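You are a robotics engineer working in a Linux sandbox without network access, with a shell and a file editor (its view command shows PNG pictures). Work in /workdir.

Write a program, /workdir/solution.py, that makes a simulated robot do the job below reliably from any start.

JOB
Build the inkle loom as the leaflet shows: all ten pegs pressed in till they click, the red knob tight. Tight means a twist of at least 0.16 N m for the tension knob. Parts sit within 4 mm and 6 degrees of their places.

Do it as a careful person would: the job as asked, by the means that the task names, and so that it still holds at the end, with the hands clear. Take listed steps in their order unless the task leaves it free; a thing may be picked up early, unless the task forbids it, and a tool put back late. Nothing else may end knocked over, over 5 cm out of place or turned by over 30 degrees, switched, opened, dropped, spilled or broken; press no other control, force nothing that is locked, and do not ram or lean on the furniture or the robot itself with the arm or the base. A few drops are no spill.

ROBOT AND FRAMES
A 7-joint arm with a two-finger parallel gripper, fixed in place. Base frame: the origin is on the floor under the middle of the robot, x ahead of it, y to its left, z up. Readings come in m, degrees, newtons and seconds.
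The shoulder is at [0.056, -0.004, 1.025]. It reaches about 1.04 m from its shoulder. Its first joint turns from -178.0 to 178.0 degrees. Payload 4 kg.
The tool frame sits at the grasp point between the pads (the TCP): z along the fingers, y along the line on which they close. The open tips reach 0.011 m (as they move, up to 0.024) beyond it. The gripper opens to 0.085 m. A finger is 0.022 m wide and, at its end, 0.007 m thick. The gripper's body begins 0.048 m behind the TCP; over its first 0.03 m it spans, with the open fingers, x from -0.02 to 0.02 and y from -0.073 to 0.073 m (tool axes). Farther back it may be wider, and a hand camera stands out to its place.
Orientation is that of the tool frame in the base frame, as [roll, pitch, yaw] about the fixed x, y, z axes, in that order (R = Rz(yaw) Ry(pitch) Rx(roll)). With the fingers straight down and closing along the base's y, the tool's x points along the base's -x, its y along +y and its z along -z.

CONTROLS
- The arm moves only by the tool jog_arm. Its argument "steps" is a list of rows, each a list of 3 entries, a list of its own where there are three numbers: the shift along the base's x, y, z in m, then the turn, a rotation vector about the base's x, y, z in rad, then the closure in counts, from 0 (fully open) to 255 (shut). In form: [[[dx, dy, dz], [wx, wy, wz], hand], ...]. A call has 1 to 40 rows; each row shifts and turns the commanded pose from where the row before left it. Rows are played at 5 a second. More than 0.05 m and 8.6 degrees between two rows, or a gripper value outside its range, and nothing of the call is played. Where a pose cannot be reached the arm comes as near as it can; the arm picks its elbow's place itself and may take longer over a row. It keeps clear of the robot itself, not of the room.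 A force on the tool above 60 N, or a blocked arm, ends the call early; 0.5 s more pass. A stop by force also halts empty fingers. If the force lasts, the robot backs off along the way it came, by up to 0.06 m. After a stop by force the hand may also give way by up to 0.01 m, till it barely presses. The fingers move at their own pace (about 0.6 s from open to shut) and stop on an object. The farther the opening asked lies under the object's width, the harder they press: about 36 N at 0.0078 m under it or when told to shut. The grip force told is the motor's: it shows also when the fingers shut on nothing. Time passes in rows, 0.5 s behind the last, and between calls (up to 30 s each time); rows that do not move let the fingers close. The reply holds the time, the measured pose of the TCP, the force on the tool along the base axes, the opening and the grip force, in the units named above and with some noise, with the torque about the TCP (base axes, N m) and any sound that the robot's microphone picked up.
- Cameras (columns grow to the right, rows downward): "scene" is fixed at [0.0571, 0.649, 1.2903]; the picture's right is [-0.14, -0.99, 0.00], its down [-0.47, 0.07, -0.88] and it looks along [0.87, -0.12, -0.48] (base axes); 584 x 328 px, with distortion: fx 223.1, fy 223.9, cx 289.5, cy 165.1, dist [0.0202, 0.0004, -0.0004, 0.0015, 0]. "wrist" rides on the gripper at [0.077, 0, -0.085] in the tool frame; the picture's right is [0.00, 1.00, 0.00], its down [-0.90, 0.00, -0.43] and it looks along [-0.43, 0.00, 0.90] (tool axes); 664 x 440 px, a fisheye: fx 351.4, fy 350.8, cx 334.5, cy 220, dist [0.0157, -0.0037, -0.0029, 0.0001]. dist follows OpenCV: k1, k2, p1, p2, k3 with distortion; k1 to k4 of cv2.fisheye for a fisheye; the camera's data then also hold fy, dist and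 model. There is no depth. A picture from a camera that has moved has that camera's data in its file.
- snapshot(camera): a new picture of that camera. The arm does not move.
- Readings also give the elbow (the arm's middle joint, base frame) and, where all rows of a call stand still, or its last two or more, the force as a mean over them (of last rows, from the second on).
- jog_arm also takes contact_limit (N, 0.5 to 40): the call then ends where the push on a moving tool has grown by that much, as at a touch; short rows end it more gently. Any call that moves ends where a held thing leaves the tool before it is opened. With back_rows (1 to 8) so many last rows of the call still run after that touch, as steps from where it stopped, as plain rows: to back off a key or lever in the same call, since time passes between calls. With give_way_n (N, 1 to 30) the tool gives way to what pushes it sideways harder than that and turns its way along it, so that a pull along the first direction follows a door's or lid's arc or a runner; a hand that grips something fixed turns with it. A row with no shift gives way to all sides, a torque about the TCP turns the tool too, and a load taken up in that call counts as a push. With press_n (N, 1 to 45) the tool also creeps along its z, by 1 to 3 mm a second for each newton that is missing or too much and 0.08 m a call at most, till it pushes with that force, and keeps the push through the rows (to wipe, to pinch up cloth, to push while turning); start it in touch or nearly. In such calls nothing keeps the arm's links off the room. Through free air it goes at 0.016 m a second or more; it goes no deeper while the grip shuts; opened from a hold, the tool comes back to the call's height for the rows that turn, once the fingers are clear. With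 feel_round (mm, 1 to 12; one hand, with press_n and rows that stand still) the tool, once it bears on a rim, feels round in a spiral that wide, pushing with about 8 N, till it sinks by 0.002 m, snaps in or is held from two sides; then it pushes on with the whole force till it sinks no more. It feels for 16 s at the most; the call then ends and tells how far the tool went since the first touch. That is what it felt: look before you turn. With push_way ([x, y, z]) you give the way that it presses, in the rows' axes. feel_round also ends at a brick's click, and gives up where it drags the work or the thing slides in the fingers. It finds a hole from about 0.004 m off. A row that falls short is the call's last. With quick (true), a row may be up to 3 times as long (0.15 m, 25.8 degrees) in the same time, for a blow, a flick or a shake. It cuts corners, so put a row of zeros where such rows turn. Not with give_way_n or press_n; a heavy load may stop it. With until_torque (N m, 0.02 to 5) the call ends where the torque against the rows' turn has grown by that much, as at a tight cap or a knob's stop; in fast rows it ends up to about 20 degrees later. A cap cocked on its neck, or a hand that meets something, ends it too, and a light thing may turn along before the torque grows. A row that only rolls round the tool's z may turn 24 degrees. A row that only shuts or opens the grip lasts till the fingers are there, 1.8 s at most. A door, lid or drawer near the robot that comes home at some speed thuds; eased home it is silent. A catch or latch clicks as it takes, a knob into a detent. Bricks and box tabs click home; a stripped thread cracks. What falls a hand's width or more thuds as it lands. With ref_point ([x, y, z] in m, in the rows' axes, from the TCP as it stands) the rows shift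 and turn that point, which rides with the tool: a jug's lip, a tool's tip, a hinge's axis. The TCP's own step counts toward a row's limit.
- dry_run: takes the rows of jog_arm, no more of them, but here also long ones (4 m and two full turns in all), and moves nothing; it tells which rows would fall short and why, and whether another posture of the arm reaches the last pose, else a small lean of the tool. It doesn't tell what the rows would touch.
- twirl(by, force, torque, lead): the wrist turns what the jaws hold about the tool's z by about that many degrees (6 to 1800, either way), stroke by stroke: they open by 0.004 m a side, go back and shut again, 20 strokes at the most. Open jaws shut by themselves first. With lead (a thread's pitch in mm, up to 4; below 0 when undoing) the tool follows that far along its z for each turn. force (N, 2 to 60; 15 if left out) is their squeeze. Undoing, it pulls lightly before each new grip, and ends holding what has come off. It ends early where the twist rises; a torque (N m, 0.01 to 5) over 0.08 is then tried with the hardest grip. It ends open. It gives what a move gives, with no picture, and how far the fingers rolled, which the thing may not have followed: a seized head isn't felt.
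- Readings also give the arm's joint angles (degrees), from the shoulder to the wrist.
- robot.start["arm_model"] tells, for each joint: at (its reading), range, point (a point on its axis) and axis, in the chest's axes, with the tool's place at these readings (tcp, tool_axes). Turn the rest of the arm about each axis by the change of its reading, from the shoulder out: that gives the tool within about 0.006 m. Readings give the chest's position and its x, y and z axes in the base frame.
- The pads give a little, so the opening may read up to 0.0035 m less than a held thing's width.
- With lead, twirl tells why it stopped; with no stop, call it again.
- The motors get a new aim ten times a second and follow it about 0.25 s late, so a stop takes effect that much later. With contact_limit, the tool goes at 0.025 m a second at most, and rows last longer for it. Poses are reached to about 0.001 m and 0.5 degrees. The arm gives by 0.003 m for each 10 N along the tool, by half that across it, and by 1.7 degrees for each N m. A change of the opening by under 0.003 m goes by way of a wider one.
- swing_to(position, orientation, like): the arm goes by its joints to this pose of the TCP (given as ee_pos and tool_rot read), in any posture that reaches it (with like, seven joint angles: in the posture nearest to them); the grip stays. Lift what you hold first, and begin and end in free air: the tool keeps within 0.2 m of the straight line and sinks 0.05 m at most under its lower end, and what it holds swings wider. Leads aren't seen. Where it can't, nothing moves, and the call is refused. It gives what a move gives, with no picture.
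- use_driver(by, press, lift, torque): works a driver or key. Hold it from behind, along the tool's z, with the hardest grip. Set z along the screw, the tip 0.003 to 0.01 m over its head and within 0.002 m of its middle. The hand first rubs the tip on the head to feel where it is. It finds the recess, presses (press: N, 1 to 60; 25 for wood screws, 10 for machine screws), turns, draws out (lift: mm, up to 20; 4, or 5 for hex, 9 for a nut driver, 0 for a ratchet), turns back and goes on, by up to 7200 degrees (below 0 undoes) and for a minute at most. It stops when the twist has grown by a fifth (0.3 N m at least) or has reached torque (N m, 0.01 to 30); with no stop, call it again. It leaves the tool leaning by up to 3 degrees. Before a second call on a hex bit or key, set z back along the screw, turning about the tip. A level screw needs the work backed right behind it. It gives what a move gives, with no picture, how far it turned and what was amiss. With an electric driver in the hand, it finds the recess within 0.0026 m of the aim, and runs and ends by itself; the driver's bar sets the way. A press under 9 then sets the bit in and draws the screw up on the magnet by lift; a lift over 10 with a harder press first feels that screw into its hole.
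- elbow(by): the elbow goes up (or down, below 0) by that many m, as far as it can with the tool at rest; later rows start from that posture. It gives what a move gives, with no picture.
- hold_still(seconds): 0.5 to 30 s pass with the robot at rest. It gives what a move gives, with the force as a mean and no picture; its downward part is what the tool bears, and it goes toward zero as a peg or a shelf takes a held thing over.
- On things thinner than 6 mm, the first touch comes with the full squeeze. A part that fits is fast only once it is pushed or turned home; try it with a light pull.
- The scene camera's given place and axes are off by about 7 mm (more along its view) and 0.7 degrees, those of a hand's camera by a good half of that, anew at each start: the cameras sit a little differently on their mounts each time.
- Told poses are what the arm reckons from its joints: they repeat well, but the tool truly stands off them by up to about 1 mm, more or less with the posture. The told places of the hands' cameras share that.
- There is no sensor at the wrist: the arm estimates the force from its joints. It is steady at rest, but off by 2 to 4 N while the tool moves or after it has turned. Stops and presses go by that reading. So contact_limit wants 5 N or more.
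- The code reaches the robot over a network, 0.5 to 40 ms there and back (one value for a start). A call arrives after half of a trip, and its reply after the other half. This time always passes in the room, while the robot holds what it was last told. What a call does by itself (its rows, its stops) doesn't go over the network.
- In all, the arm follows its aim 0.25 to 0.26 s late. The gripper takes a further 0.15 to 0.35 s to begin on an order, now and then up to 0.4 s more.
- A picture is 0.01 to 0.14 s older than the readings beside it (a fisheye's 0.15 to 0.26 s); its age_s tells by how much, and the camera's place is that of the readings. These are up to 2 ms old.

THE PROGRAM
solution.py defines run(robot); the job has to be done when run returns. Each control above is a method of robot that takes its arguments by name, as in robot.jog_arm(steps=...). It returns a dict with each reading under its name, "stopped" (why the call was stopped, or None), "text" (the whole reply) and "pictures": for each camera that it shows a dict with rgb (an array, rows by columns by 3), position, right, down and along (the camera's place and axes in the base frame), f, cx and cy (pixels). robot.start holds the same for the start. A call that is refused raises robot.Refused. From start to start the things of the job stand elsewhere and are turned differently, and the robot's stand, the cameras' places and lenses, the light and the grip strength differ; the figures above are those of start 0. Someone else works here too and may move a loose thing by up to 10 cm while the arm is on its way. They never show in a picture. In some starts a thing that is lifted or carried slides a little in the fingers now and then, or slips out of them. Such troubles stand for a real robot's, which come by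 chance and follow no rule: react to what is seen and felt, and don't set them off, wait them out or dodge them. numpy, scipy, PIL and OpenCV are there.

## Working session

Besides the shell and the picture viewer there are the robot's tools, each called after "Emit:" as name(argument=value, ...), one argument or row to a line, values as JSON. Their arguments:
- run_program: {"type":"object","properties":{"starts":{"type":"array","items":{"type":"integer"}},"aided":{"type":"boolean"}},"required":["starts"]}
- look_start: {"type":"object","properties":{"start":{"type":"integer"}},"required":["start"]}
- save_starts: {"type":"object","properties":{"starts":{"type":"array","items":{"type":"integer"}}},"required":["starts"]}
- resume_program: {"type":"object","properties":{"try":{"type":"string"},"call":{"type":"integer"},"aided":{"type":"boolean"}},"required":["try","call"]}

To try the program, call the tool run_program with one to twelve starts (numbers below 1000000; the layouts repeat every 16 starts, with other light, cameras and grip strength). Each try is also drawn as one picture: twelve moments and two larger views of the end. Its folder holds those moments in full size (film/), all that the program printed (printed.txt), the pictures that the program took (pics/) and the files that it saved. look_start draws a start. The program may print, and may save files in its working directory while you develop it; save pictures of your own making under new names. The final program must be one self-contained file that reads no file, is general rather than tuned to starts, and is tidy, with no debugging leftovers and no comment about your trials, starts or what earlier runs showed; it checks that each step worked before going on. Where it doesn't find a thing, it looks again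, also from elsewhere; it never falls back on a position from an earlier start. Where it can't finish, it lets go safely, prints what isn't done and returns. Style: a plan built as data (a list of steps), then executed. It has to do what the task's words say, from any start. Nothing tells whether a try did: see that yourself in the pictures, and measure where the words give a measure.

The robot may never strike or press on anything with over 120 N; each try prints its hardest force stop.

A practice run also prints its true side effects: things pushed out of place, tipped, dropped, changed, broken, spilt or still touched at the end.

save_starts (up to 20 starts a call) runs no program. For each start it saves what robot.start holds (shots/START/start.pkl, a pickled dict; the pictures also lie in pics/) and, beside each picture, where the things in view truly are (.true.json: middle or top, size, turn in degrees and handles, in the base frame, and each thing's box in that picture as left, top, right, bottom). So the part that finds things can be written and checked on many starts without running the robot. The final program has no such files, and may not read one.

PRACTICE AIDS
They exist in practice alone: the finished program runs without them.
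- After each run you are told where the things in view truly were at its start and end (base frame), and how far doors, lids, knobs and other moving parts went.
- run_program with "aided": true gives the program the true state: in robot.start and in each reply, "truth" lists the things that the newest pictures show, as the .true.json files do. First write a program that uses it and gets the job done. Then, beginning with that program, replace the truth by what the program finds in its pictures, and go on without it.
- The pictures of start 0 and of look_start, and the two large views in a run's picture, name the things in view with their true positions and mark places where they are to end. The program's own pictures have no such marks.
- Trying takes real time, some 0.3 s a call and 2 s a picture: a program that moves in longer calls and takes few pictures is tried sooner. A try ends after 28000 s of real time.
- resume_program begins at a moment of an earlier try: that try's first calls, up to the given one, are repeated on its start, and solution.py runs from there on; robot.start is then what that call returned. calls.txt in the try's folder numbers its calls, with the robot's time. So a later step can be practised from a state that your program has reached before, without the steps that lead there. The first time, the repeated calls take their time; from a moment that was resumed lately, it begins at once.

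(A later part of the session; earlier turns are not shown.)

```bash
cd /workdir; cat src/p4_arm.py; cat tmp/wall.py; cat dev/build.py
```

```text
# ---------------------------------------------------------------- the arm and the room it moves in

class Trouble(Exception):
    """Something went otherwise than planned; the step may be tried again."""


class Arm:
    """The robot's controls, in terms of poses: aim is the one commanded and pose the one measured.

    The fingers go to self.opening during every move.
    """

    def __init__(self, robot):
        self.robot, self.kinematics, self.camera = robot, Kinematics(robot.start), Camera()
        self.opening, self.heard = FULLY_OPEN, ""
        self.read(robot.start)
        self.aim = self.pose
        self.first_picture = Picture(robot.start["pictures"]["wrist"], self.pose, self.width, self.camera)
        self.mount = inv(self.pose) @ self.first_picture.told

    def read(self, reply):
        self.pose = pose(reply["ee_pos"])
        self.pose[:3, :3] = Rotation.from_euler("xyz", reply["tool_rot"], degrees=True).as_matrix()
        self.joints, self.width = np.array(reply["joint angles"]), reply["grip_width"]
        self.stopped = reply["stopped"] or "out of reach" in reply.get("text", "") and "out of reach"
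        self.heard += str(reply.get("heard", ""))

    def play(self, path=(), still=0, **options):
        """Takes the tool through poses, a row for each, and rests for still rows; tells whether nothing stopped it."""
        closure, path = int(255 * (1 - self.opening / FULLY_OPEN)), [self.aim, *path]
        path += path[-1:] * still
        shifts = np.diff(np.round([T[:3, 3] for T in path], 4), axis=0).round(4).tolist()
        rows = [[shift, np.radians(turn_between(A, B)).round(7).tolist(), closure]
                for shift, A, B in zip(shifts, path, path[1:])]
        for first in range(0, len(rows), 40):
            self.read(self.robot.jog_arm(steps=rows[first:first + 40], **options))
            self.aim = self.pose if self.stopped or "press_n" in options else path[min(first + 40, len(rows))]
            if self.stopped:
                return False
        return True

    def run(self, path):
        if not self.play(between(self.aim, path[0]) + path[1:]):
            raise Trouble(f"a move was cut short ({self.stopped})")
        if norm(self.pose[:3, 3] - path[-1][:3, 3]) > 0.025 or norm(turn_between(self.pose, path[-1])) > 6:
            self.aim = self.pose
            raise Trouble("the arm did not get where it was sent")

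    def go(self, *poses):
        self.run(through(self.aim, *poses))

    def feel(self, T, limit=9):
        """Moves slowly to a pose; tells whether it got there without touching anything."""
        return self.play(between(self.aim, T, 0.004), contact_limit=limit)

    def grip(self, opening):
        self.opening = opening
        self.play(still=1)

    def swing(self, T, joints):
        """Goes to a pose by the joints; tells whether the robot found a way."""
        angles = Rotation.from_matrix(T[:3, :3]).as_euler("xyz", degrees=True).tolist()
        try:
            self.read(self.robot.swing_to(position=T[:3, 3].tolist(), orientation=angles, like=joints.tolist()))
        except self.robot.Refused:
            return False
        self.aim = self.pose if self.stopped else T
        return True

    def trim(self, most=np.inf):
        """Takes out a third of the drift between the aim and the pose at rest, or more, to leave so much at most."""
        place, off = self.aim[:3, 3], self.pose[:3, 3] - self.aim[:3, 3]
        share = max(1 / 3, 1 - most / (norm(off) + 1e-9))
        self.aim = shifted(turned(self.aim, place, turn_between(self.aim, self.pose) * share), off * share)

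    def picture(self):
        self.play(still=1)
        self.trim(0.001)
        return Picture(self.robot.snapshot(camera="wrist")["pictures"]["wrist"], self.pose, self.width, self.camera)

    def outward(self, place):
        """The level direction from the shoulder to a place."""
        return unit((place - self.kinematics.shoulder) * (1, 1, 0))


def kind_of(name):
    return "peg" if name.startswith("peg") else name


def shape_of(name):
    return SHAPES[kind_of(name)]


@dataclass
class Room:
    """Where things are: loose parts in the robot's frame, fitted parts in the base's, and what stands round them."""
    base: np.ndarray = None
    mat: np.ndarray = None
    loose: dict = field(default_factory=dict)
    fitted: dict = field(default_factory=dict)
    fixtures: dict = field(default_factory=dict)

    def lay_out(self, mat):
        """Notes the mat, the table under it and the space behind it, where the leaflet stands."""
        half = np.array(MAT_SIZE) / 2
        self.mat = mat
        self.fixtures = {
            "mat": (Shape(1).box((*-half[:2], -1), (*half[:2], 0)), mat),
            "table": (Shape(1).box((-2, -0.4, -1), (2, 1, -MAT_SIZE[2])), mat),
            "leaflet": (Shape(1).box((-0.45, 0, 0), (0.45, 1, 0.27)), mat @ pose(Y * (half[1] + 0.02), X * -12))}

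    def note_cradles(self):
        """A peg or washer that lies raised above the mat has its rack or plinth under it."""
        for name, T in self.loose.items():
            place = carry(inv(self.mat), T[:3, 3])
            if kind_of(name) == "peg" and place[2] > 0.0095:
                self.fixtures[f"rack of {name}"] = RACK, frame(T[:3, 3], Z, np.cross(T[:3, 1], Z))
            if name == "washer" and place[2] > 0.005:
                self.fixtures["plinth"] = PLINTH, self.mat @ pose(place)

    def on_mat(self, points, inset=0):
        return (np.abs(carry(inv(self.mat), points)[..., :2]) < np.array(MAT_SIZE[:2]) / 2 - inset).all(-1)

    def things(self, *but):
        places = {**self.loose, **{name: self.base @ T for name, T in self.fitted.items()}, "base": self.base}
        return [(shape_of(name), T) for name, T in places.items() if name not in but and T is not None]

    def gaps(self, path, points, *but):
        """How far points that ride along a path keep from each box in the room, up to 0.03."""
        cloud, gaps = np.concatenate([carry(T, points) for T in path]), []
        for shape, T in self.things(*but) + [thing for name, thing in self.fixtures.items() if name not in but]:
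            for low, high in shape.boxes:
                top = T[2, 3] + np.maximum(T[2, :3] * low, T[2, :3] * high).sum()
                near = carry(inv(T), cloud[cloud[:, 2] < top + 0.03])
                gaps.append(np.maximum(low - near, near - high).max(-1).min(initial=0.03))
        return np.array(gaps)

    def gap(self, path, points, *but):
        return self.gaps(path, points, *but).min(initial=0.03)


NO_LOAD = np.zeros((0, 3))


class Pilot:
    """Takes the hand from place to place without touching anything; load is what it holds, as points of the tool."""

    def __init__(self, arm, room):
        self.arm, self.room, self.kinematics = arm, room, arm.kinematics
        self.load = NO_LOAD

    def toll(self, path):
        """The length of a path, with extra for where a part that slipped would not land well inside the mat."""
        if self.room.mat is None:
            return len(path)
        return len(path) + 2 * sum(not self.room.on_mat(T[:3, 3], 0.05) for T in path)

    def routes(self, A, B, points, laps, *but):
        """Up to five clear paths from A to B for points that ride with the tool, the best first."""
        needed = np.minimum(0.02, self.room.gaps([A, B], points, *but) - 0.001)
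        paths = [between(A, B, laps=laps)]
        for rise, pull in itertools.product((0.01, 0.06, 0.12, 0.2), (0, 0.05, 0.1)):
            height = max(A[2, 3], B[2, 3]) + rise
            first, last = (shifted(T, Z * (height - T[2, 3]) - pull * self.arm.outward(T[:3, 3])) for T in (A, B))
            paths.append(between(A, first) + between(first, last, laps=laps) + between(last, B))
        paths = (path for path in sorted(paths, key=self.toll) if self.kinematics.ease(path[len(path) // 2]) > -20)
        return itertools.islice((path for path in paths if all(self.room.gaps(path, points, *but) > needed)), 5)

    def try_route(self, goal, ahead, points, wanted):
        """Follows the first route that leaves the joints the wanted margin, if there is one."""
        now = self.kinematics.margin(self.arm.joints)
        routes = [self.routes(self.arm.aim, goal, points, laps) for laps in (0, 1, -1)]
        for path in heapq.merge(*routes, key=self.toll):
            margins = self.kinematics.follow(self.arm.joints, path + ahead)[:, 0]
            if margins.min() > min(4, wanted, now - 1) and margins[len(path) - 1:].min() > wanted:
                self.arm.run(path)
                return True
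        return False

    def travel(self, goal, ahead=()):
        """Goes to a pose, in a posture from which the poses ahead can be reached."""
        points, ahead = np.vstack([hand_points(max(self.arm.width, self.arm.opening)), self.load]), list(ahead)
        best = self.kinematics.follow(self.kinematics.postures(goal), [goal] + ahead).min(0).max()
        if self.try_route(goal, ahead, points, 0 if len(self.load) else np.clip(best - 3, 0, 10)):
            return
        self.change_posture(goal, ahead, points)
        if not any(self.try_route(goal, ahead, points, wanted) for wanted in (np.clip(best - 5, 0, 8), -2)):
            raise Trouble("there is no way to go on from here")

    def parked(self, T):
        """The pose moved to above everything, at an easy distance from the shoulder."""
        place = self.kinematics.shoulder + self.arm.outward(T[:3, 3]) * (0.42 + 0.15 * sin(tilt_of(T)))
        place[2] = T[2, 3] if self.room.mat is None else self.room.mat[2, 3] + 0.33
        return shifted(T, place - T[:3, 3])

    def change_posture(self, goal, ahead, points):
        """Parks the hand and swings into the posture that best suits what is to come."""
        if not self.try_route(self.parked(self.arm.pose), [], points, -2):
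            self.arm.go(shifted(self.arm.pose, Z * 0.08))
        there = self.parked(goal)
        postures = self.kinematics.postures(there)
        margins = self.kinematics.follow(postures, [there] + between(there, goal) + ahead).min(0)
        merits = (np.minimum(margins, 20) - np.abs(postures - self.arm.joints).max(-1) / 30
                  - np.abs(self.kinematics.SWIVELS) / 15)
        for joints in postures[np.argsort(-merits)]:
            if self.arm.swing(there, joints) or self.swing_in_stages(joints, points):
                return

    def swing_in_stages(self, joints, points):
        """For a swing too wide to be made at once; tells whether the way was clear and the arm got there."""
        way = np.linspace(self.arm.joints, joints, 13)
        poses = self.kinematics.forward(way)[0]
        clear = self.room.mat is not None and self.room.gap(poses, points) > 0.025
        return clear and all(map(self.arm.swing, poses[3::3], way[3::3]))

    def viewpoints(self, at, distance, aside, ahead, roll):
        """Poses of the tool from which the camera sees a point much as asked, the closest to that first."""
        out = self.arm.outward(at)
        left, points = np.cross(Z, out), np.vstack([hand_points(FULLY_OPEN), self.load])
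        choices = itertools.product((1, 1.3, 1.7), (0, 10, -10, 20, -20, 30, 40, 50, 60), (0, 30, -30, 60, -60))
        for farther, lean, twist in sorted(choices, key=lambda c: 80 * c[0] + abs(c[1]) + abs(c[2]) / 4):
            sight = unit(out * np.tan(np.radians(min(ahead + lean, 65))) + left * np.tan(np.radians(aside)) - Z)
            right = out * sin(roll + twist) - left * cos(roll + twist)
            T = frame(at - sight * distance * farther, sight, right) @ inv(self.arm.mount)
            if self.kinematics.ease(T) > 14 and self.room.gap([T], points) > 0.02:
                yield T

    def look(self, at, distance=0.22, aside=0, ahead=0, roll=0):
        """A picture of a point from above, the line of sight leaning aside and ahead by about so much."""
        arm = self.arm
        choices = list(itertools.islice(self.viewpoints(at, distance, aside, ahead, roll), 8))
        if not choices:
            raise Trouble("the camera cannot be brought to look there")
        direct = (T for T in choices if self.kinematics.follow(arm.joints, between(arm.aim, T)).min() > 10)
        if not len(self.load):
            arm.opening = FULLY_OPEN
        self.travel(next(direct, choices[0]))
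        return arm.picture()
import sys,pickle,time
src=open('/workdir/dev/fake.py').read().split("if __name__")[0]
exec(src); V_=False
def setup(lay,npegs=9):
    r=Fake(lay); b=r.b=Builder(r); room=b.room
    room.base=r.base; room.lay_out(r.base@pose((0,-0.05,-0.034))); room.loose=dict(r.W); room.note_cradles(); room.loose={}
    room.fitted=dict(SEATS); k=0
    for post in ("short post","tall post","medium post"):
        for n,h in enumerate(peg_holes(post)):
            if k<npegs: room.fitted[f"peg {n+1} of the {post}"]=SEATS[post]@pose((0,h,POST_FACE),X*-90)
            k+=1
    return b
if __name__=='__main__':
  for lay in map(int,sys.argv[1:]):
    b=setup(lay); room=b.room; P=b.planner
    for c,yaw in [((x,-0.0585,-0.027),90) for x in (-0.129,-0.09,-0.05,0,0.05,0.1,0.14)]+[((-0.1835,0,-0.027),0),((0.1835,0,-0.027),0),((-0.05,0.0585,-0.027),90),((0.1,0.0585,-0.027),90),((-0.09,-0.02,0.007),0),((-0.09,0,0.007),90),((-0.05,-0.01,0.007),90),((-0.05,-0.025,0.007),0),((0,-0.02,0.007),10),((0.09,-0.02,0.007),10),((0.11,-0.02,0.007),90),((-0.05,-0.095,-0.027),0),((-0.05,-0.075,-0.027),70)]:
        room.loose={'peg 0':room.base@pose(c,Z*yaw)@pose(-middle_of('peg'))}; t=time.process_time()
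        n=sum(P.fits_in('peg 0',room.loose['peg 0'],h) for h in holds_of('peg')); out=None
        if not n:
            for at,sh in P.shoves('peg 0'):
                p=P.shove_path('peg 0',at,sh)
                if p: out=(carry(inv(room.base),p[1][:3,3]+p[1][:3,2]*fingertip(0)),uvz(sh),uvz(p[1][:3,2])); break
        print(lay,c,yaw,'holds',n,out,'cpu %.1f'%(time.process_time()-t),flush=True)
"""build.py final | build.py dev [resume=state.pkl] [steps='lambda P,i: P[i:]'] [extra=file]"""
import sys,glob
src=''.join(open(f).read() for f in sorted(glob.glob('/workdir/src/p*.py')))
o=dict(a.split('=',1) for a in sys.argv[2:])
if sys.argv[1]=='dev':
    src+=open('/workdir/dev/harness.py').read()
    src+='RESUME = %r\nSTEPS = lambda P, i: %s\n'%(o.get('resume') and '/workdir/runs/'+o['resume'],o.get('steps','P[i:]'))
    if 'extra' in o: src+=open(o['extra']).read()
compile(src,'solution.py','exec'); open('/workdir/solution.py','w').write(src); print(len(src.split('\n')),'lines')
```

```bash
cd /workdir; cat src/p5_scout.py; sed -n 1,185p src/p2_parts.py
```

```text
# ---------------------------------------------------------------- finding things

BENCH_HEIGHTS = np.arange(0.64, 0.90, 0.03)
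REST_HEIGHT = {"tall post": POST_FACE, "medium post": POST_FACE, "short post": POST_FACE,
               "block": 0.011, "washer": 0.001, "knob": 0.008, "peg": 0.007}
# How much higher a part may lie: on its rack, on its plinth or beside the mat.
OTHER_HEIGHT = {"peg": 0.005, "washer": 0.008, "knob": -0.008}
# Where along the base the camera looks, from how far, leaning aside and ahead by how much, and how it is rolled.
CALIBRATION_VIEWS = [(0.2, 0.34, 0, 0, 0), (0, 0.22, -20, 0, 90), (0, 0.22, 0, 25, 0),
                     (0, 0.22, 20, 0, -90), (0, 0.22, 0, -8, 0), (-0.2, 0.34, 0, 0, 0)]
PEG_COUNT = sum(len(peg_holes(name)) for name in POST_LENGTH)


def middle_of(name):
    corners = np.concatenate(shape_of(name).boxes)
    return (corners.min(0) + corners.max(0)) / 2


def guesses(kind, T, anyhow):
    """The poses that a part may have when it looks like T from above."""
    turns = [0 * Z] + [Z * 180] * (kind == "peg")
    if kind == "knob":
        turns += [np.array([cos(way), sin(way), 0]) * tilt for way in range(0, 360, 45) for tilt in (45, 90)]
    elif kind == "washer":
        turns += [np.array([cos(way), sin(way), 0]) * 32 for way in range(0, 360, 45)]
    elif anyhow:
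        turns += [X * 22, X * -22] + [Y * 20, Y * -20] * (kind != "peg")
    return [shifted(T, Z * rise) @ turned(np.eye(4), middle_of(kind), turn)
            for turn in turns for rise in {0, OTHER_HEIGHT.get(kind, 0)}]


def look_alikes(name, T):
    """The parts that may show much the same edges as the named one at T, each with the poses in which it does."""
    turns = [0 * Z] + {"peg": [Z], "washer": [], "knob": []}.get(kind_of(name), [X, Y, Z])
    ends = {name: [T]}
    if name in POST_LENGTH:
        ends = {other: [T @ pose(Y * slide) for slide in {0, POST_LENGTH[name] - length}]
                for other, length in POST_LENGTH.items()}
    return {other: [P @ turned(np.eye(4), middle_of(other) * (other != "block"), axis * 180)
                    for P in poses for axis in turns] for other, poses in ends.items()}


def levelled(name, T):
    """The pose laid flat, if it is as flat as the camera can tell."""
    if tilt_of(T) > (2 if name in POST_LENGTH else 5):
        return T
    return frame(carry(T, middle_of(name)), Z, T[:3, 0]) @ pose(-middle_of(name))


class Scout:
    """Keeps the room up to date with the wrist camera."""

    def __init__(self, pilot):
        self.pilot, self.arm, self.room = pilot, pilot.arm, pilot.room
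        self.views, self.surveys = [], 0

    def green_middle(self, picture):
        """The middle of the green that a picture shows on the bench, or None."""
        xs = np.arange(-1.1, 1.1, 0.01)
        ground = np.stack(np.broadcast_arrays(xs[None], xs[:, None], BENCH_HEIGHTS.mean()), -1)
        pixels = picture.project(ground)
        green = greenish(resample(picture.rgb, pixels)) & (resample(picture.free, pixels) > 0.9)
        count, labels, sizes, _ = cv2.connectedComponentsWithStats(green.astype(np.uint8))
        if count < 2 or sizes[1:, 4].max() < 150:
            return None
        return ground[labels == 1 + sizes[1:, 4].argmax()].mean(0)

    def glimpse_base(self):
        """Looks down from high up, wherever green shows and then round the robot, till the base is in view."""
        ahead = self.arm.outward(self.arm.pose[:3, 3]) * 0.65 + Z * BENCH_HEIGHTS.mean()
        picture = self.arm.first_picture
        for turn in (0, 0, 40, -40, 80, -80, 130, -130):
            at = self.green_middle(picture)
            if at is None or turn:
                at = carry(pose(turn=Z * turn), ahead)
            with suppress(Trouble):
                picture = self.pilot.look(at, 0.47, ahead=15)
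            spots = [spot("base", [picture], np.r_[at[:2], z], 0.45, count=1)[0] for z in BENCH_HEIGHTS]
            score, T = max(spots, key=lambda s: s[0])
            found = fit(SHAPES["base"], T, [picture], (0.02, 0.02, 0.03, 0.01, 0.01, 4), (14, 8, 4, 2, 1))
            if score > 0.6 and found.support > 0.5:
                return found.pose
        raise Trouble("the base is nowhere to be seen")

    def find_base(self):
        """Finds the base and, from pictures all round it, how the camera sits."""
        self.room.base = self.glimpse_base()
        self.room.lay_out(self.room.base @ pose((0, -0.05, -BASE_HEIGHT)))
        pictures = [self.pilot.look(carry(self.room.base, (x, 0, 0)), *view) for x, *view in CALIBRATION_VIEWS]
        found = fit(SHAPES["base"], self.room.base, pictures, (0.02, 0.02, 0.02, 0.01, 0.01, 3),
                    (20, 14, 8, 4, 2, 1, 1), calibrate=True)
        if found.support < 0.6:
            self.arm.camera.correction = np.eye(4)
            raise Trouble("the base does not show clearly")
        self.room.base = found.pose
        self.room.lay_out(fit(SHAPES["mat"], found.pose @ pose((0, -0.05, -BASE_HEIGHT)), pictures,
                              (0.02, 0.02, 1e-5, 0.01, 0.01, 2), (14, 8, 4, 2)).pose)

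    def check_base(self, picture, *others):
        """Follows the base if it has slid, or has been moved within the picture."""
        room, level = self.room, self.room.mat[2, 3] + BASE_HEIGHT

        def refit(start):
            start = frame(np.r_[start[:2, 3], level], Z, start[:3, 0] * np.sign(start[:3, 0] @ room.base[:3, 0]))
            hiding = replace(room, base=start).things("base") + list(others)
            return fit(SHAPES["base"], start, [picture], (0.004, 0.004, 0.0007, 0.15, 0.15, 2), (10, 4, 2, 1), hiding)

        found = refit(room.base)
        if found.support < 0.75:
            starts = [room.base @ pose((x, y, 0), Z * turn)
                      for x in (-0.005, 0.005) for y in (0, 0.007, 0.014) for turn in (-6, -2, 2, 6)]
            starts += [T for _, T in spot("base", [picture], np.r_[room.base[:2, 3], level], 0.35, count=1)]
            found = max([found, *map(refit, starts)], key=lambda f: f.support * np.sqrt(f.count))
        if found.support < 0.55:
            raise Trouble("the base is not where it was")
        room.base = found.pose

    def best_fit(self, name, starts, pictures):
        """Fits a part from several starts, in the two nearest pictures; it must rest on something and in nothing."""
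        shape, middle, others = shape_of(name), middle_of(name), self.room.things(name)
        at = carry(starts[0], middle)
        near = sorted(pictures, key=lambda picture: norm(picture.pose[:3, 3] - at) + (not picture.shows(at)))[:2]
        fits = [fit(shape, T, near, (0.01, 0.01, 0.01, 8, 8, 6), reaches, others, pose(middle))
                for T in starts for reaches in ((12, 6, 3, 1), (4, 3, 2, 1))]
        for found in sorted(fits, key=Fit.merit, reverse=True):
            if found.count > 20 and -0.012 < self.room.gap([found.pose], shape.points(), name, "leaflet") < 0.02:
                return found
        return Fit(starts[0], 0, 1000)

    def recognise(self, name, pictures, around, span, count=1, anyhow=False):
        """The poses of up to count parts like the named one round about a point: flat on the mat, or lying anyhow.

        Where a post turns out to be another than the one looked for, that is noted.
        """
        room, kind, middle, found = self.room, kind_of(name), middle_of(name), []
        level = room.mat[2, 3] + REST_HEIGHT[kind]
        levels = [(level, room.things(name))] + anyhow * [(level + BASE_HEIGHT, room.things(name, "base"))]
        if anyhow and kind == "knob":
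            levels.append((level + BASE_HEIGHT + STUD[2], []))
        least, tries = (0.85, count + 4) if anyhow else (0.92 if kind == "peg" else 1.1, count + 2)

        def allowed(places):
            """Off the mat many a dark edge looks like a peg."""
            return anyhow or kind != "peg" or room.on_mat(places, 0.008)

        spots = [(score / 2, self.best_fit(name, guesses(kind, T, anyhow), pictures)) for z, hiding in levels
                 for score, T in spot(kind, pictures, np.r_[around[:2], z], span, hiding, tries, allowed)
                 if score > 0.3]
        for likeness, rough in sorted(spots, key=lambda s: s[0] + s[1].support, reverse=True)[:count + 2]:
            if len(found) < count and all(norm(carry(T, middle) - carry(rough.pose, middle)) > 0.014 for T in found):
                fits = {other: self.best_fit(other, starts, pictures)
                        for other, starts in look_alikes(name, rough.pose).items() if other not in room.fitted}
                other = max(fits, key=lambda other: fits[other].merit())
                if likeness + fits[other].support > least:
                    if other == name:
                        found.append(levelled(name, fits[name].pose))
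                    else:
                        room.loose.setdefault(other, levelled(other, fits[other].pose))
        return found

    def survey(self):
        """Looks over the whole mat, each time from somewhere else, and notes the loose parts, the plainest first."""
        room, sway = self.room, (0, 1, -1, 2, -2)[self.surveys % 5]
        pictures = [self.pilot.look(carry(room.mat, (x + 0.03 * sway, -0.05, 0)), 0.34, 8 * sway)
                    for x in (-0.36, -0.18, 0, 0.17, 0.34)]
        self.take_stock(pictures)
        if not self.surveys:
            room.note_cradles()
        self.surveys += 1

    def take_stock(self, pictures):
        room = self.room
        room.loose, self.views = {}, []
        for anyhow, kind in itertools.product((False, True), REST_HEIGHT):
            names = [f"peg {i}" for i in range(PEG_COUNT)] if kind == "peg" else [kind]
            missing = [name for name in names if name not in room.loose]
            count = len(missing) - sum(kind_of(name) == kind for name in room.fitted)
            if count > 0:
                room.loose.update(zip(missing, self.recognise(kind, pictures, room.mat[:3, 3], 0.58, count, anyhow)))

    def refit(self, name, T):
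        return fit(shape_of(name), T, self.views, (0.005, 0.005, 0.005, 5, 5, 5), (8, 4, 2, 1),
                   self.room.things(name), pose(middle_of(name)))

    def locate(self, name):
        """Finds just where a loose part lies, from two sides; looks over the whole mat if it has gone."""
        room = self.room
        for again in range(4):
            if again:
                self.survey()
            if name in room.loose:
                at = carry(room.loose[name], middle_of(name))
                distance, stance = 0.25 if name in POST_LENGTH else 0.21, (25, 180) if kind_of(name) == "peg" else ()
                self.views = [self.pilot.look(at, distance, aside, *stance) for aside in (-17, 17)]
                best = self.refit(name, room.loose[name])
                places = self.recognise(name, self.views, at, 0.2) or [
                    T for T in self.recognise(name, self.views, at, 0.2, anyhow=True)
                    if best.support < 0.7 or norm(carry(T, middle_of(name)) - at) < 0.06]
                best = max([best] + [self.refit(name, T) for T in places], key=Fit.merit)
                if best.support > 0.55:
                    room.loose[name] = levelled(name, best.pose)
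                    return
        raise Trouble(f"the {kind_of(name)} is nowhere to be seen")

    def confirm(self, name):
        """Checks from above that a located part is still there, and refines its pose."""
        shape, T, others, picture = shape_of(name), self.room.loose[name], self.room.things(name), self.arm.picture()
        slack, about = (0.002, 0.002, 0.002, 2, 2, 2), pose(middle_of(name))
        T = levelled(name, fit(shape, T, self.views + [picture], slack, (4, 2, 1), others, about).pose)
        now = fit(shape, T, [picture], (0.001, 0.001, 0.0002, 0.1, 0.1, 1), (4, 2, 1), others, about)
        if now.support < 0.5:
            self.views = []
            raise Trouble(f"the {kind_of(name)} has moved")
        self.room.loose[name] = now.pose

    def check_hold(self, name, hold, picture):
        """Measures how the held part sits between the fingers, where it may have slid, and notes that in the hold."""
        pads = hold.tool @ pose(Z * 0.016)

        def refit(x=0, z=0, turn=0):
            start = picture.tool @ pose((x, 0, z + 0.016), Y * turn) @ inv(pads)
            return fit(shape_of(name), start, [picture], (0.003, 0.001, 0.002, 0.5, 3, 0.5), (10, 4, 2, 1), about=pads)

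        found = refit()
        if found.support < 0.65:
            slides = itertools.product((0, 0.005, -0.005), (0, 0.004, 0.008), (0, 9, -9, 18, -18))
            slid = max(itertools.starmap(refit, slides), key=Fit.merit)
            found = slid if slid.support > found.support + 0.15 else found
        if found.support < 0.5 or abs(picture.width - hold.width) > 0.004:
            raise Trouble(f"the {kind_of(name)} has shifted in the fingers")
        hold.tool = inv(found.pose) @ picture.tool

    def find_hole(self, hole, held):
        """Looks along the held peg at a hole; tells how far along the base it is from its place."""
        start = self.room.base @ hole @ pose(turn=X * 90)
        slack = (0.003, 0.0001, 0.003, 0.1, 0.1, 0.1)
        found = fit(SHAPES["hole"], start, [self.arm.picture()], slack, (12, 6, 3, 1), [held])
        if found.support < 0.45 or found.count < 12:
            raise Trouble("the hole is not where it should be")
        return carry(inv(start), found.pose[:3, 3])[0]

    def check_seat(self, name, seat, play=0.003):
        """Checks that a part that has been let go sits where it belongs on the base; in doubt, from elsewhere too."""
        room, shape = self.room, shape_of(name)
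        for aside in (0, 20, -20):
            at = carry(room.base @ seat, middle_of(name))
            picture = self.pilot.look(at, 0.28, aside, 25) if aside else self.arm.picture()
            self.check_base(picture, (shape, room.base @ seat))
            found = fit(shape, room.base @ seat, [picture], (0.002,) * 3 + (2,) * 3, (6, 3, 1), room.things(name))
            T = inv(room.base) @ found.pose
            off = max(norm((T - seat)[:3, 3] / (play, play, 0.003)), norm(turn_between(seat, T)) / (1600 * play))
            if found.support > 0.68 and off < 1:
                room.loose.pop(name, None)
                room.fitted[name] = seat
                return
            if found.support > 0.68 and name not in room.fitted:
                room.loose[name] = found.pose
        raise Trouble(f"the {kind_of(name)} does not sit in its place")

# ---------------------------------------------------------------- the kit, as drawn in the leaflet

MAT_SIZE = (0.860, 0.330, 0.011)
BASE_HEIGHT = 0.034
STUD = np.array([0.046, 0.020, 0.032])
MORTISE_X = {"short post": -0.135, "tall post": -0.050, "medium post": 0.135}
MORTISE_Y = 0.020
MORTISE_DEPTH = 0.026
POST_LENGTH = {"short post": 0.114, "medium post": 0.154, "tall post": 0.234}
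POST_FACE = 0.0075
TENON = 0.011
KNOB_LOBES = 12


def peg_holes(name):
    """How far each hole of a post is from its foot."""
    return np.arange(0.056, POST_LENGTH[name], 0.040)


def rectangle(x0, x1, y0, y1):
    return np.array([(x0, y0), (x1, y0), (x1, y1), (x0, y1)])


def arc(x, y, radius, start=0, end=360, pieces=24):
    angles = np.linspace(start, end, pieces + 1)[:pieces + (end - start < 360)]
    return np.stack([x + radius * cos(angles), y + radius * sin(angles)], -1)


def box_points(low, high, pitch):
    """Points spread over the faces of a box."""
    axes = [np.linspace(a, b, int(np.ceil((b - a) / pitch)) + 1) for a, b in zip(low, high)]
    points = np.stack(np.meshgrid(*axes), -1).reshape(-1, 3)
    return points[(np.isclose(points, low) | np.isclose(points, high)).any(-1)]


class Shape:
    """A part in its own frame: edges for the camera to match and boxes that hide things and take up room.

    An edge point is a row of place, direction, the two face normals beside it and whether a dark hole lies beyond.
    """

    def __init__(self, pitch, round_about=None, rough=0):
        self.pitch, self.round_about, self.rough = pitch, round_about, rough
        self.edges = self.outlines = np.zeros((0, 13))
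        self.rods, self.boxes = [], []

    def line(self, a, b, face, side, dark=0):
        n = max(1, round(norm(b - a) / self.pitch))
        rows = [np.r_[a + (b - a) * (i + 0.5) / n, unit(b - a), face, side, dark] for i in range(n)]
        self.edges = np.vstack([self.edges, rows])

    def ring(self, outline, z, face=Z, walled=True, dark=0, place=np.eye(4)):
        """A flat outline, given anticlockwise. Where it is walled, it also shows when only its wall is in view."""
        corners = carry(place, np.c_[outline, np.full(len(outline), z)])
        up, face = place[:3, 2], place[:3, :3] @ face
        for a, b in zip(corners, np.roll(corners, -1, 0)):
            wall = unit(np.cross(b - a, up))
            self.line(*((b, a) if dark else (a, b)), face, wall if walled else face, dark)
        return self

    def hole(self, outline, z, face=Z, dark=1):
        return self.ring(outline, z, face, walled=False, dark=dark)

    def prism(self, outline, low, high):
        return self.ring(outline, high).ring(outline, low, -Z).box((*outline.min(0), low), (*outline.max(0), high))

    def rod(self, a, b, radius, solid=True):
        a, b = np.array(a, float), np.array(b, float)
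        self.rods.append((a, b, radius))
        girth = radius * (1 - np.abs(unit(b - a)))
        return self.box(np.minimum(a, b) - girth, np.maximum(a, b) + girth) if solid else self

    def chamfer(self, end, out, radius, size):
        """The chamfered end of a rod, which shows in outline only."""
        for angle in np.arange(0, 360, 10):
            wall, along, _ = (frame(end, out, X) @ pose(turn=Z * angle))[:3, :3].T
            slope = unit(wall + out)
            self.outlines = np.vstack([self.outlines, np.r_[end + wall * (radius - size), along, out, slope, 0],
                                       np.r_[end + wall * radius - out * size, along, slope, wall, 0]])
        return self

    def box(self, low, high):
        self.boxes.append((np.array(low, float), np.array(high, float)))
        return self

    def points(self):
        return np.vstack([box_points(low, high, 0.008) for low, high in self.boxes])

    def seen_from(self, eye):
        """The edge points that face an eye, given in the part's frame, with the outlines of the rods."""

        def facing(rows):
            return (unit(eye - rows[:, None, :3]) * rows[:, 6:12].reshape(-1, 2, 3)).sum(-1)

        rows = [self.edges[facing(self.edges).max(-1) > 0.08], self.outlines[facing(self.outlines).prod(-1) < 0]]
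        for a, b, radius in self.rods:
            along = unit(b - a)
            to_eye = eye - a - along * ((eye - a) @ along)
            lean = radius / max(norm(to_eye), radius)
            for hand in (-1, 1):
                out = unit(to_eye) * lean + hand * np.cross(along, unit(to_eye)) * np.sqrt(1 - lean ** 2)
                spots = np.linspace(a, b, round(norm(b - a) / self.pitch) + 2)[1:-1] + out * radius
                rows.append(np.c_[spots, np.tile(np.r_[along, out, out, 0], (len(spots), 1))])
        rows = np.vstack(rows)
        return rows[~self.hides(eye, rows[:, :3], 0.0025)]

    def hides(self, eye, points, inset):
        """Which points lie behind the part, its boxes made smaller by inset."""
        hidden = np.zeros(len(points), bool)
        way = points - eye + 1e-9
        for low, high in self.boxes:
            cut = np.minimum(inset, (high - low) / 2.2)
            a, b = (low + cut - eye) / way, (high - cut - eye) / way
            enter, leave = np.minimum(a, b).max(-1), np.maximum(a, b).min(-1)
            hidden |= (enter < leave) & (enter < 1) & (leave > 0)
        return hidden


def make_shapes():
    """The mat and the base have their origin on top, a post at its foot and a peg at its shoulder."""
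    shapes = {"mat": Shape(0.012).ring(rectangle(*np.outer(MAT_SIZE[:2], (-0.5, 0.5)).ravel()), 0, walled=False)}
    base = shapes["base"] = Shape(0.003).prism(rectangle(-0.175, 0.175, -0.05, 0.05), -BASE_HEIGHT, -0.001)
    base.pitch = 0.0012
    for x in MORTISE_X.values():
        base.hole(rectangle(x - 0.0201, x + 0.0201, MORTISE_Y - 0.0075, MORTISE_Y + 0.0075), 0)
    base.box(STUD * (1, 1, 0) - (0.004, 0.004, 0), STUD + (0.004, 0.004, 0))
    block = shapes["block"] = Shape(0.002).prism(rectangle(-0.033, 0.033, -0.017, 0.017), -0.011, 0.011)
    block.rod((0.022, -0.017, 0), (0.022, -0.076, 0), 0.007).chamfer((0.022, -0.077, 0), -Y, 0.007, 0.0013)
    block.pitch = 0.001
    for way in (1, -1):
        block.hole(rectangle(-0.0095, 0.0095, -0.0045, 0.0045), 0.011 * way, Z * way)
    shapes["washer"] = Shape(0.002, round_about=2).prism(arc(0, 0, 0.014, pieces=40), -0.001, 0.001)
    shapes["knob"] = Shape(0.002, round_about=2, rough=0.0007).prism(arc(0, 0, 0.0155, pieces=40), -0.0035, 0.008)
    shapes["knob"].rod(-0.0035 * Z, 0.008 * Z, 0.0157, solid=False).box((-0.009, -0.009, -0.008), (0.009, 0.009, 0))
    for way in (1, -1):
        shapes["washer"].ring(arc(0, 0, 0.0045), 0.001 * way, Z * way, walled=False)
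        shapes["knob"].hole(arc(0, 0, 0.004), 0.008 * way, Z * way, dark=0)
        shapes["knob"].ring(arc(0, 0, 0.0065), 0.008 * way, Z * way, walled=False)
    for name, length in POST_LENGTH.items():
        outline = np.vstack([[(-0.02, 0), (0.02, 0)], arc(0.01, length - 0.01, 0.01, 0, 90, 4),
                             arc(-0.01, length - 0.01, 0.01, 90, 180, 4)])
        shapes[name] = Shape(0.002).prism(outline, -POST_FACE, POST_FACE)
        for y in peg_holes(name):
            shapes[name].hole(arc(0, y, 0.0055), POST_FACE)
    shapes["hole"] = Shape(0.001, round_about=2).hole(arc(0, 0, 0.0055), 0)
    peg = shapes["peg"] = Shape(0.0015, round_about=1)
    peg.rod(-0.069 * Y, 0 * Y, 0.0073).chamfer(-0.070 * Y, -Y, 0.0073, 0.0013)
    peg.rod(0.003 * Y, 0.010 * Y, 0.0048).chamfer(TENON * Y, Y, 0.0048, 0.001)
    return shapes


SHAPES = make_shapes()
PLINTH = Shape(1).box((-0.006, -0.020, -0.009), (0.006, 0.020, -0.001))
RACK = Shape(1).box((-0.02, -0.066, -0.012), (0.02, -0.057, -0.001))
RACK.box((-0.02, -0.016, -0.012), (0.02, -0.007, -0.001))
FULLY_OPEN = 0.0853


def fingertip(width):
    """How far the fingertips reach beyond the tool's origin at an opening."""
    return np.sqrt(0.0575 ** 2 - (width / 2 - 0.0055) ** 2) - 0.033


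def finger_boxes(width):
    """The gripper at an opening, as boxes in the tool's frame."""
    pad, tip = width / 2, fingertip(width)
    one_side = [((-0.011, pad, tip - 0.0375), (0.011, pad + 0.0075, tip)),
                ((-0.0135, pad, tip - 0.045), (0.0135, pad + 0.017, tip - 0.022)),
                ((-0.0195, pad, tip - 0.062), (0.0195, pad + 0.031, tip - 0.042)),
                ((-0.0195, 0, -0.095), (0.0195, max(0.064, pad + 0.031), -0.050))]
    mirrored = [((x0, -y1, z0), (x1, -y0, z1)) for (x0, y0, z0), (x1, y1, z1) in one_side]
    return [(np.array(low), np.array(high)) for low, high in one_side + mirrored]


WRIST_POINTS = np.vstack([box_points(low, high, 0.013) for low, high in [
    ((-0.053, -0.040, -0.140), (0.040, 0.040, -0.070)),
    ((0.040, -0.025, -0.136), (0.097, 0.025, -0.073)),
    ((0.040, -0.048, -0.170), (0.078, 0.048, -0.134)),
    ((-0.046, -0.046, -0.350), (0.046, 0.046, -0.140))]])


def hand_points(width):
    return np.vstack([WRIST_POINTS] + [box_points(low, high, 0.008) for low, high in finger_boxes(width)])
```

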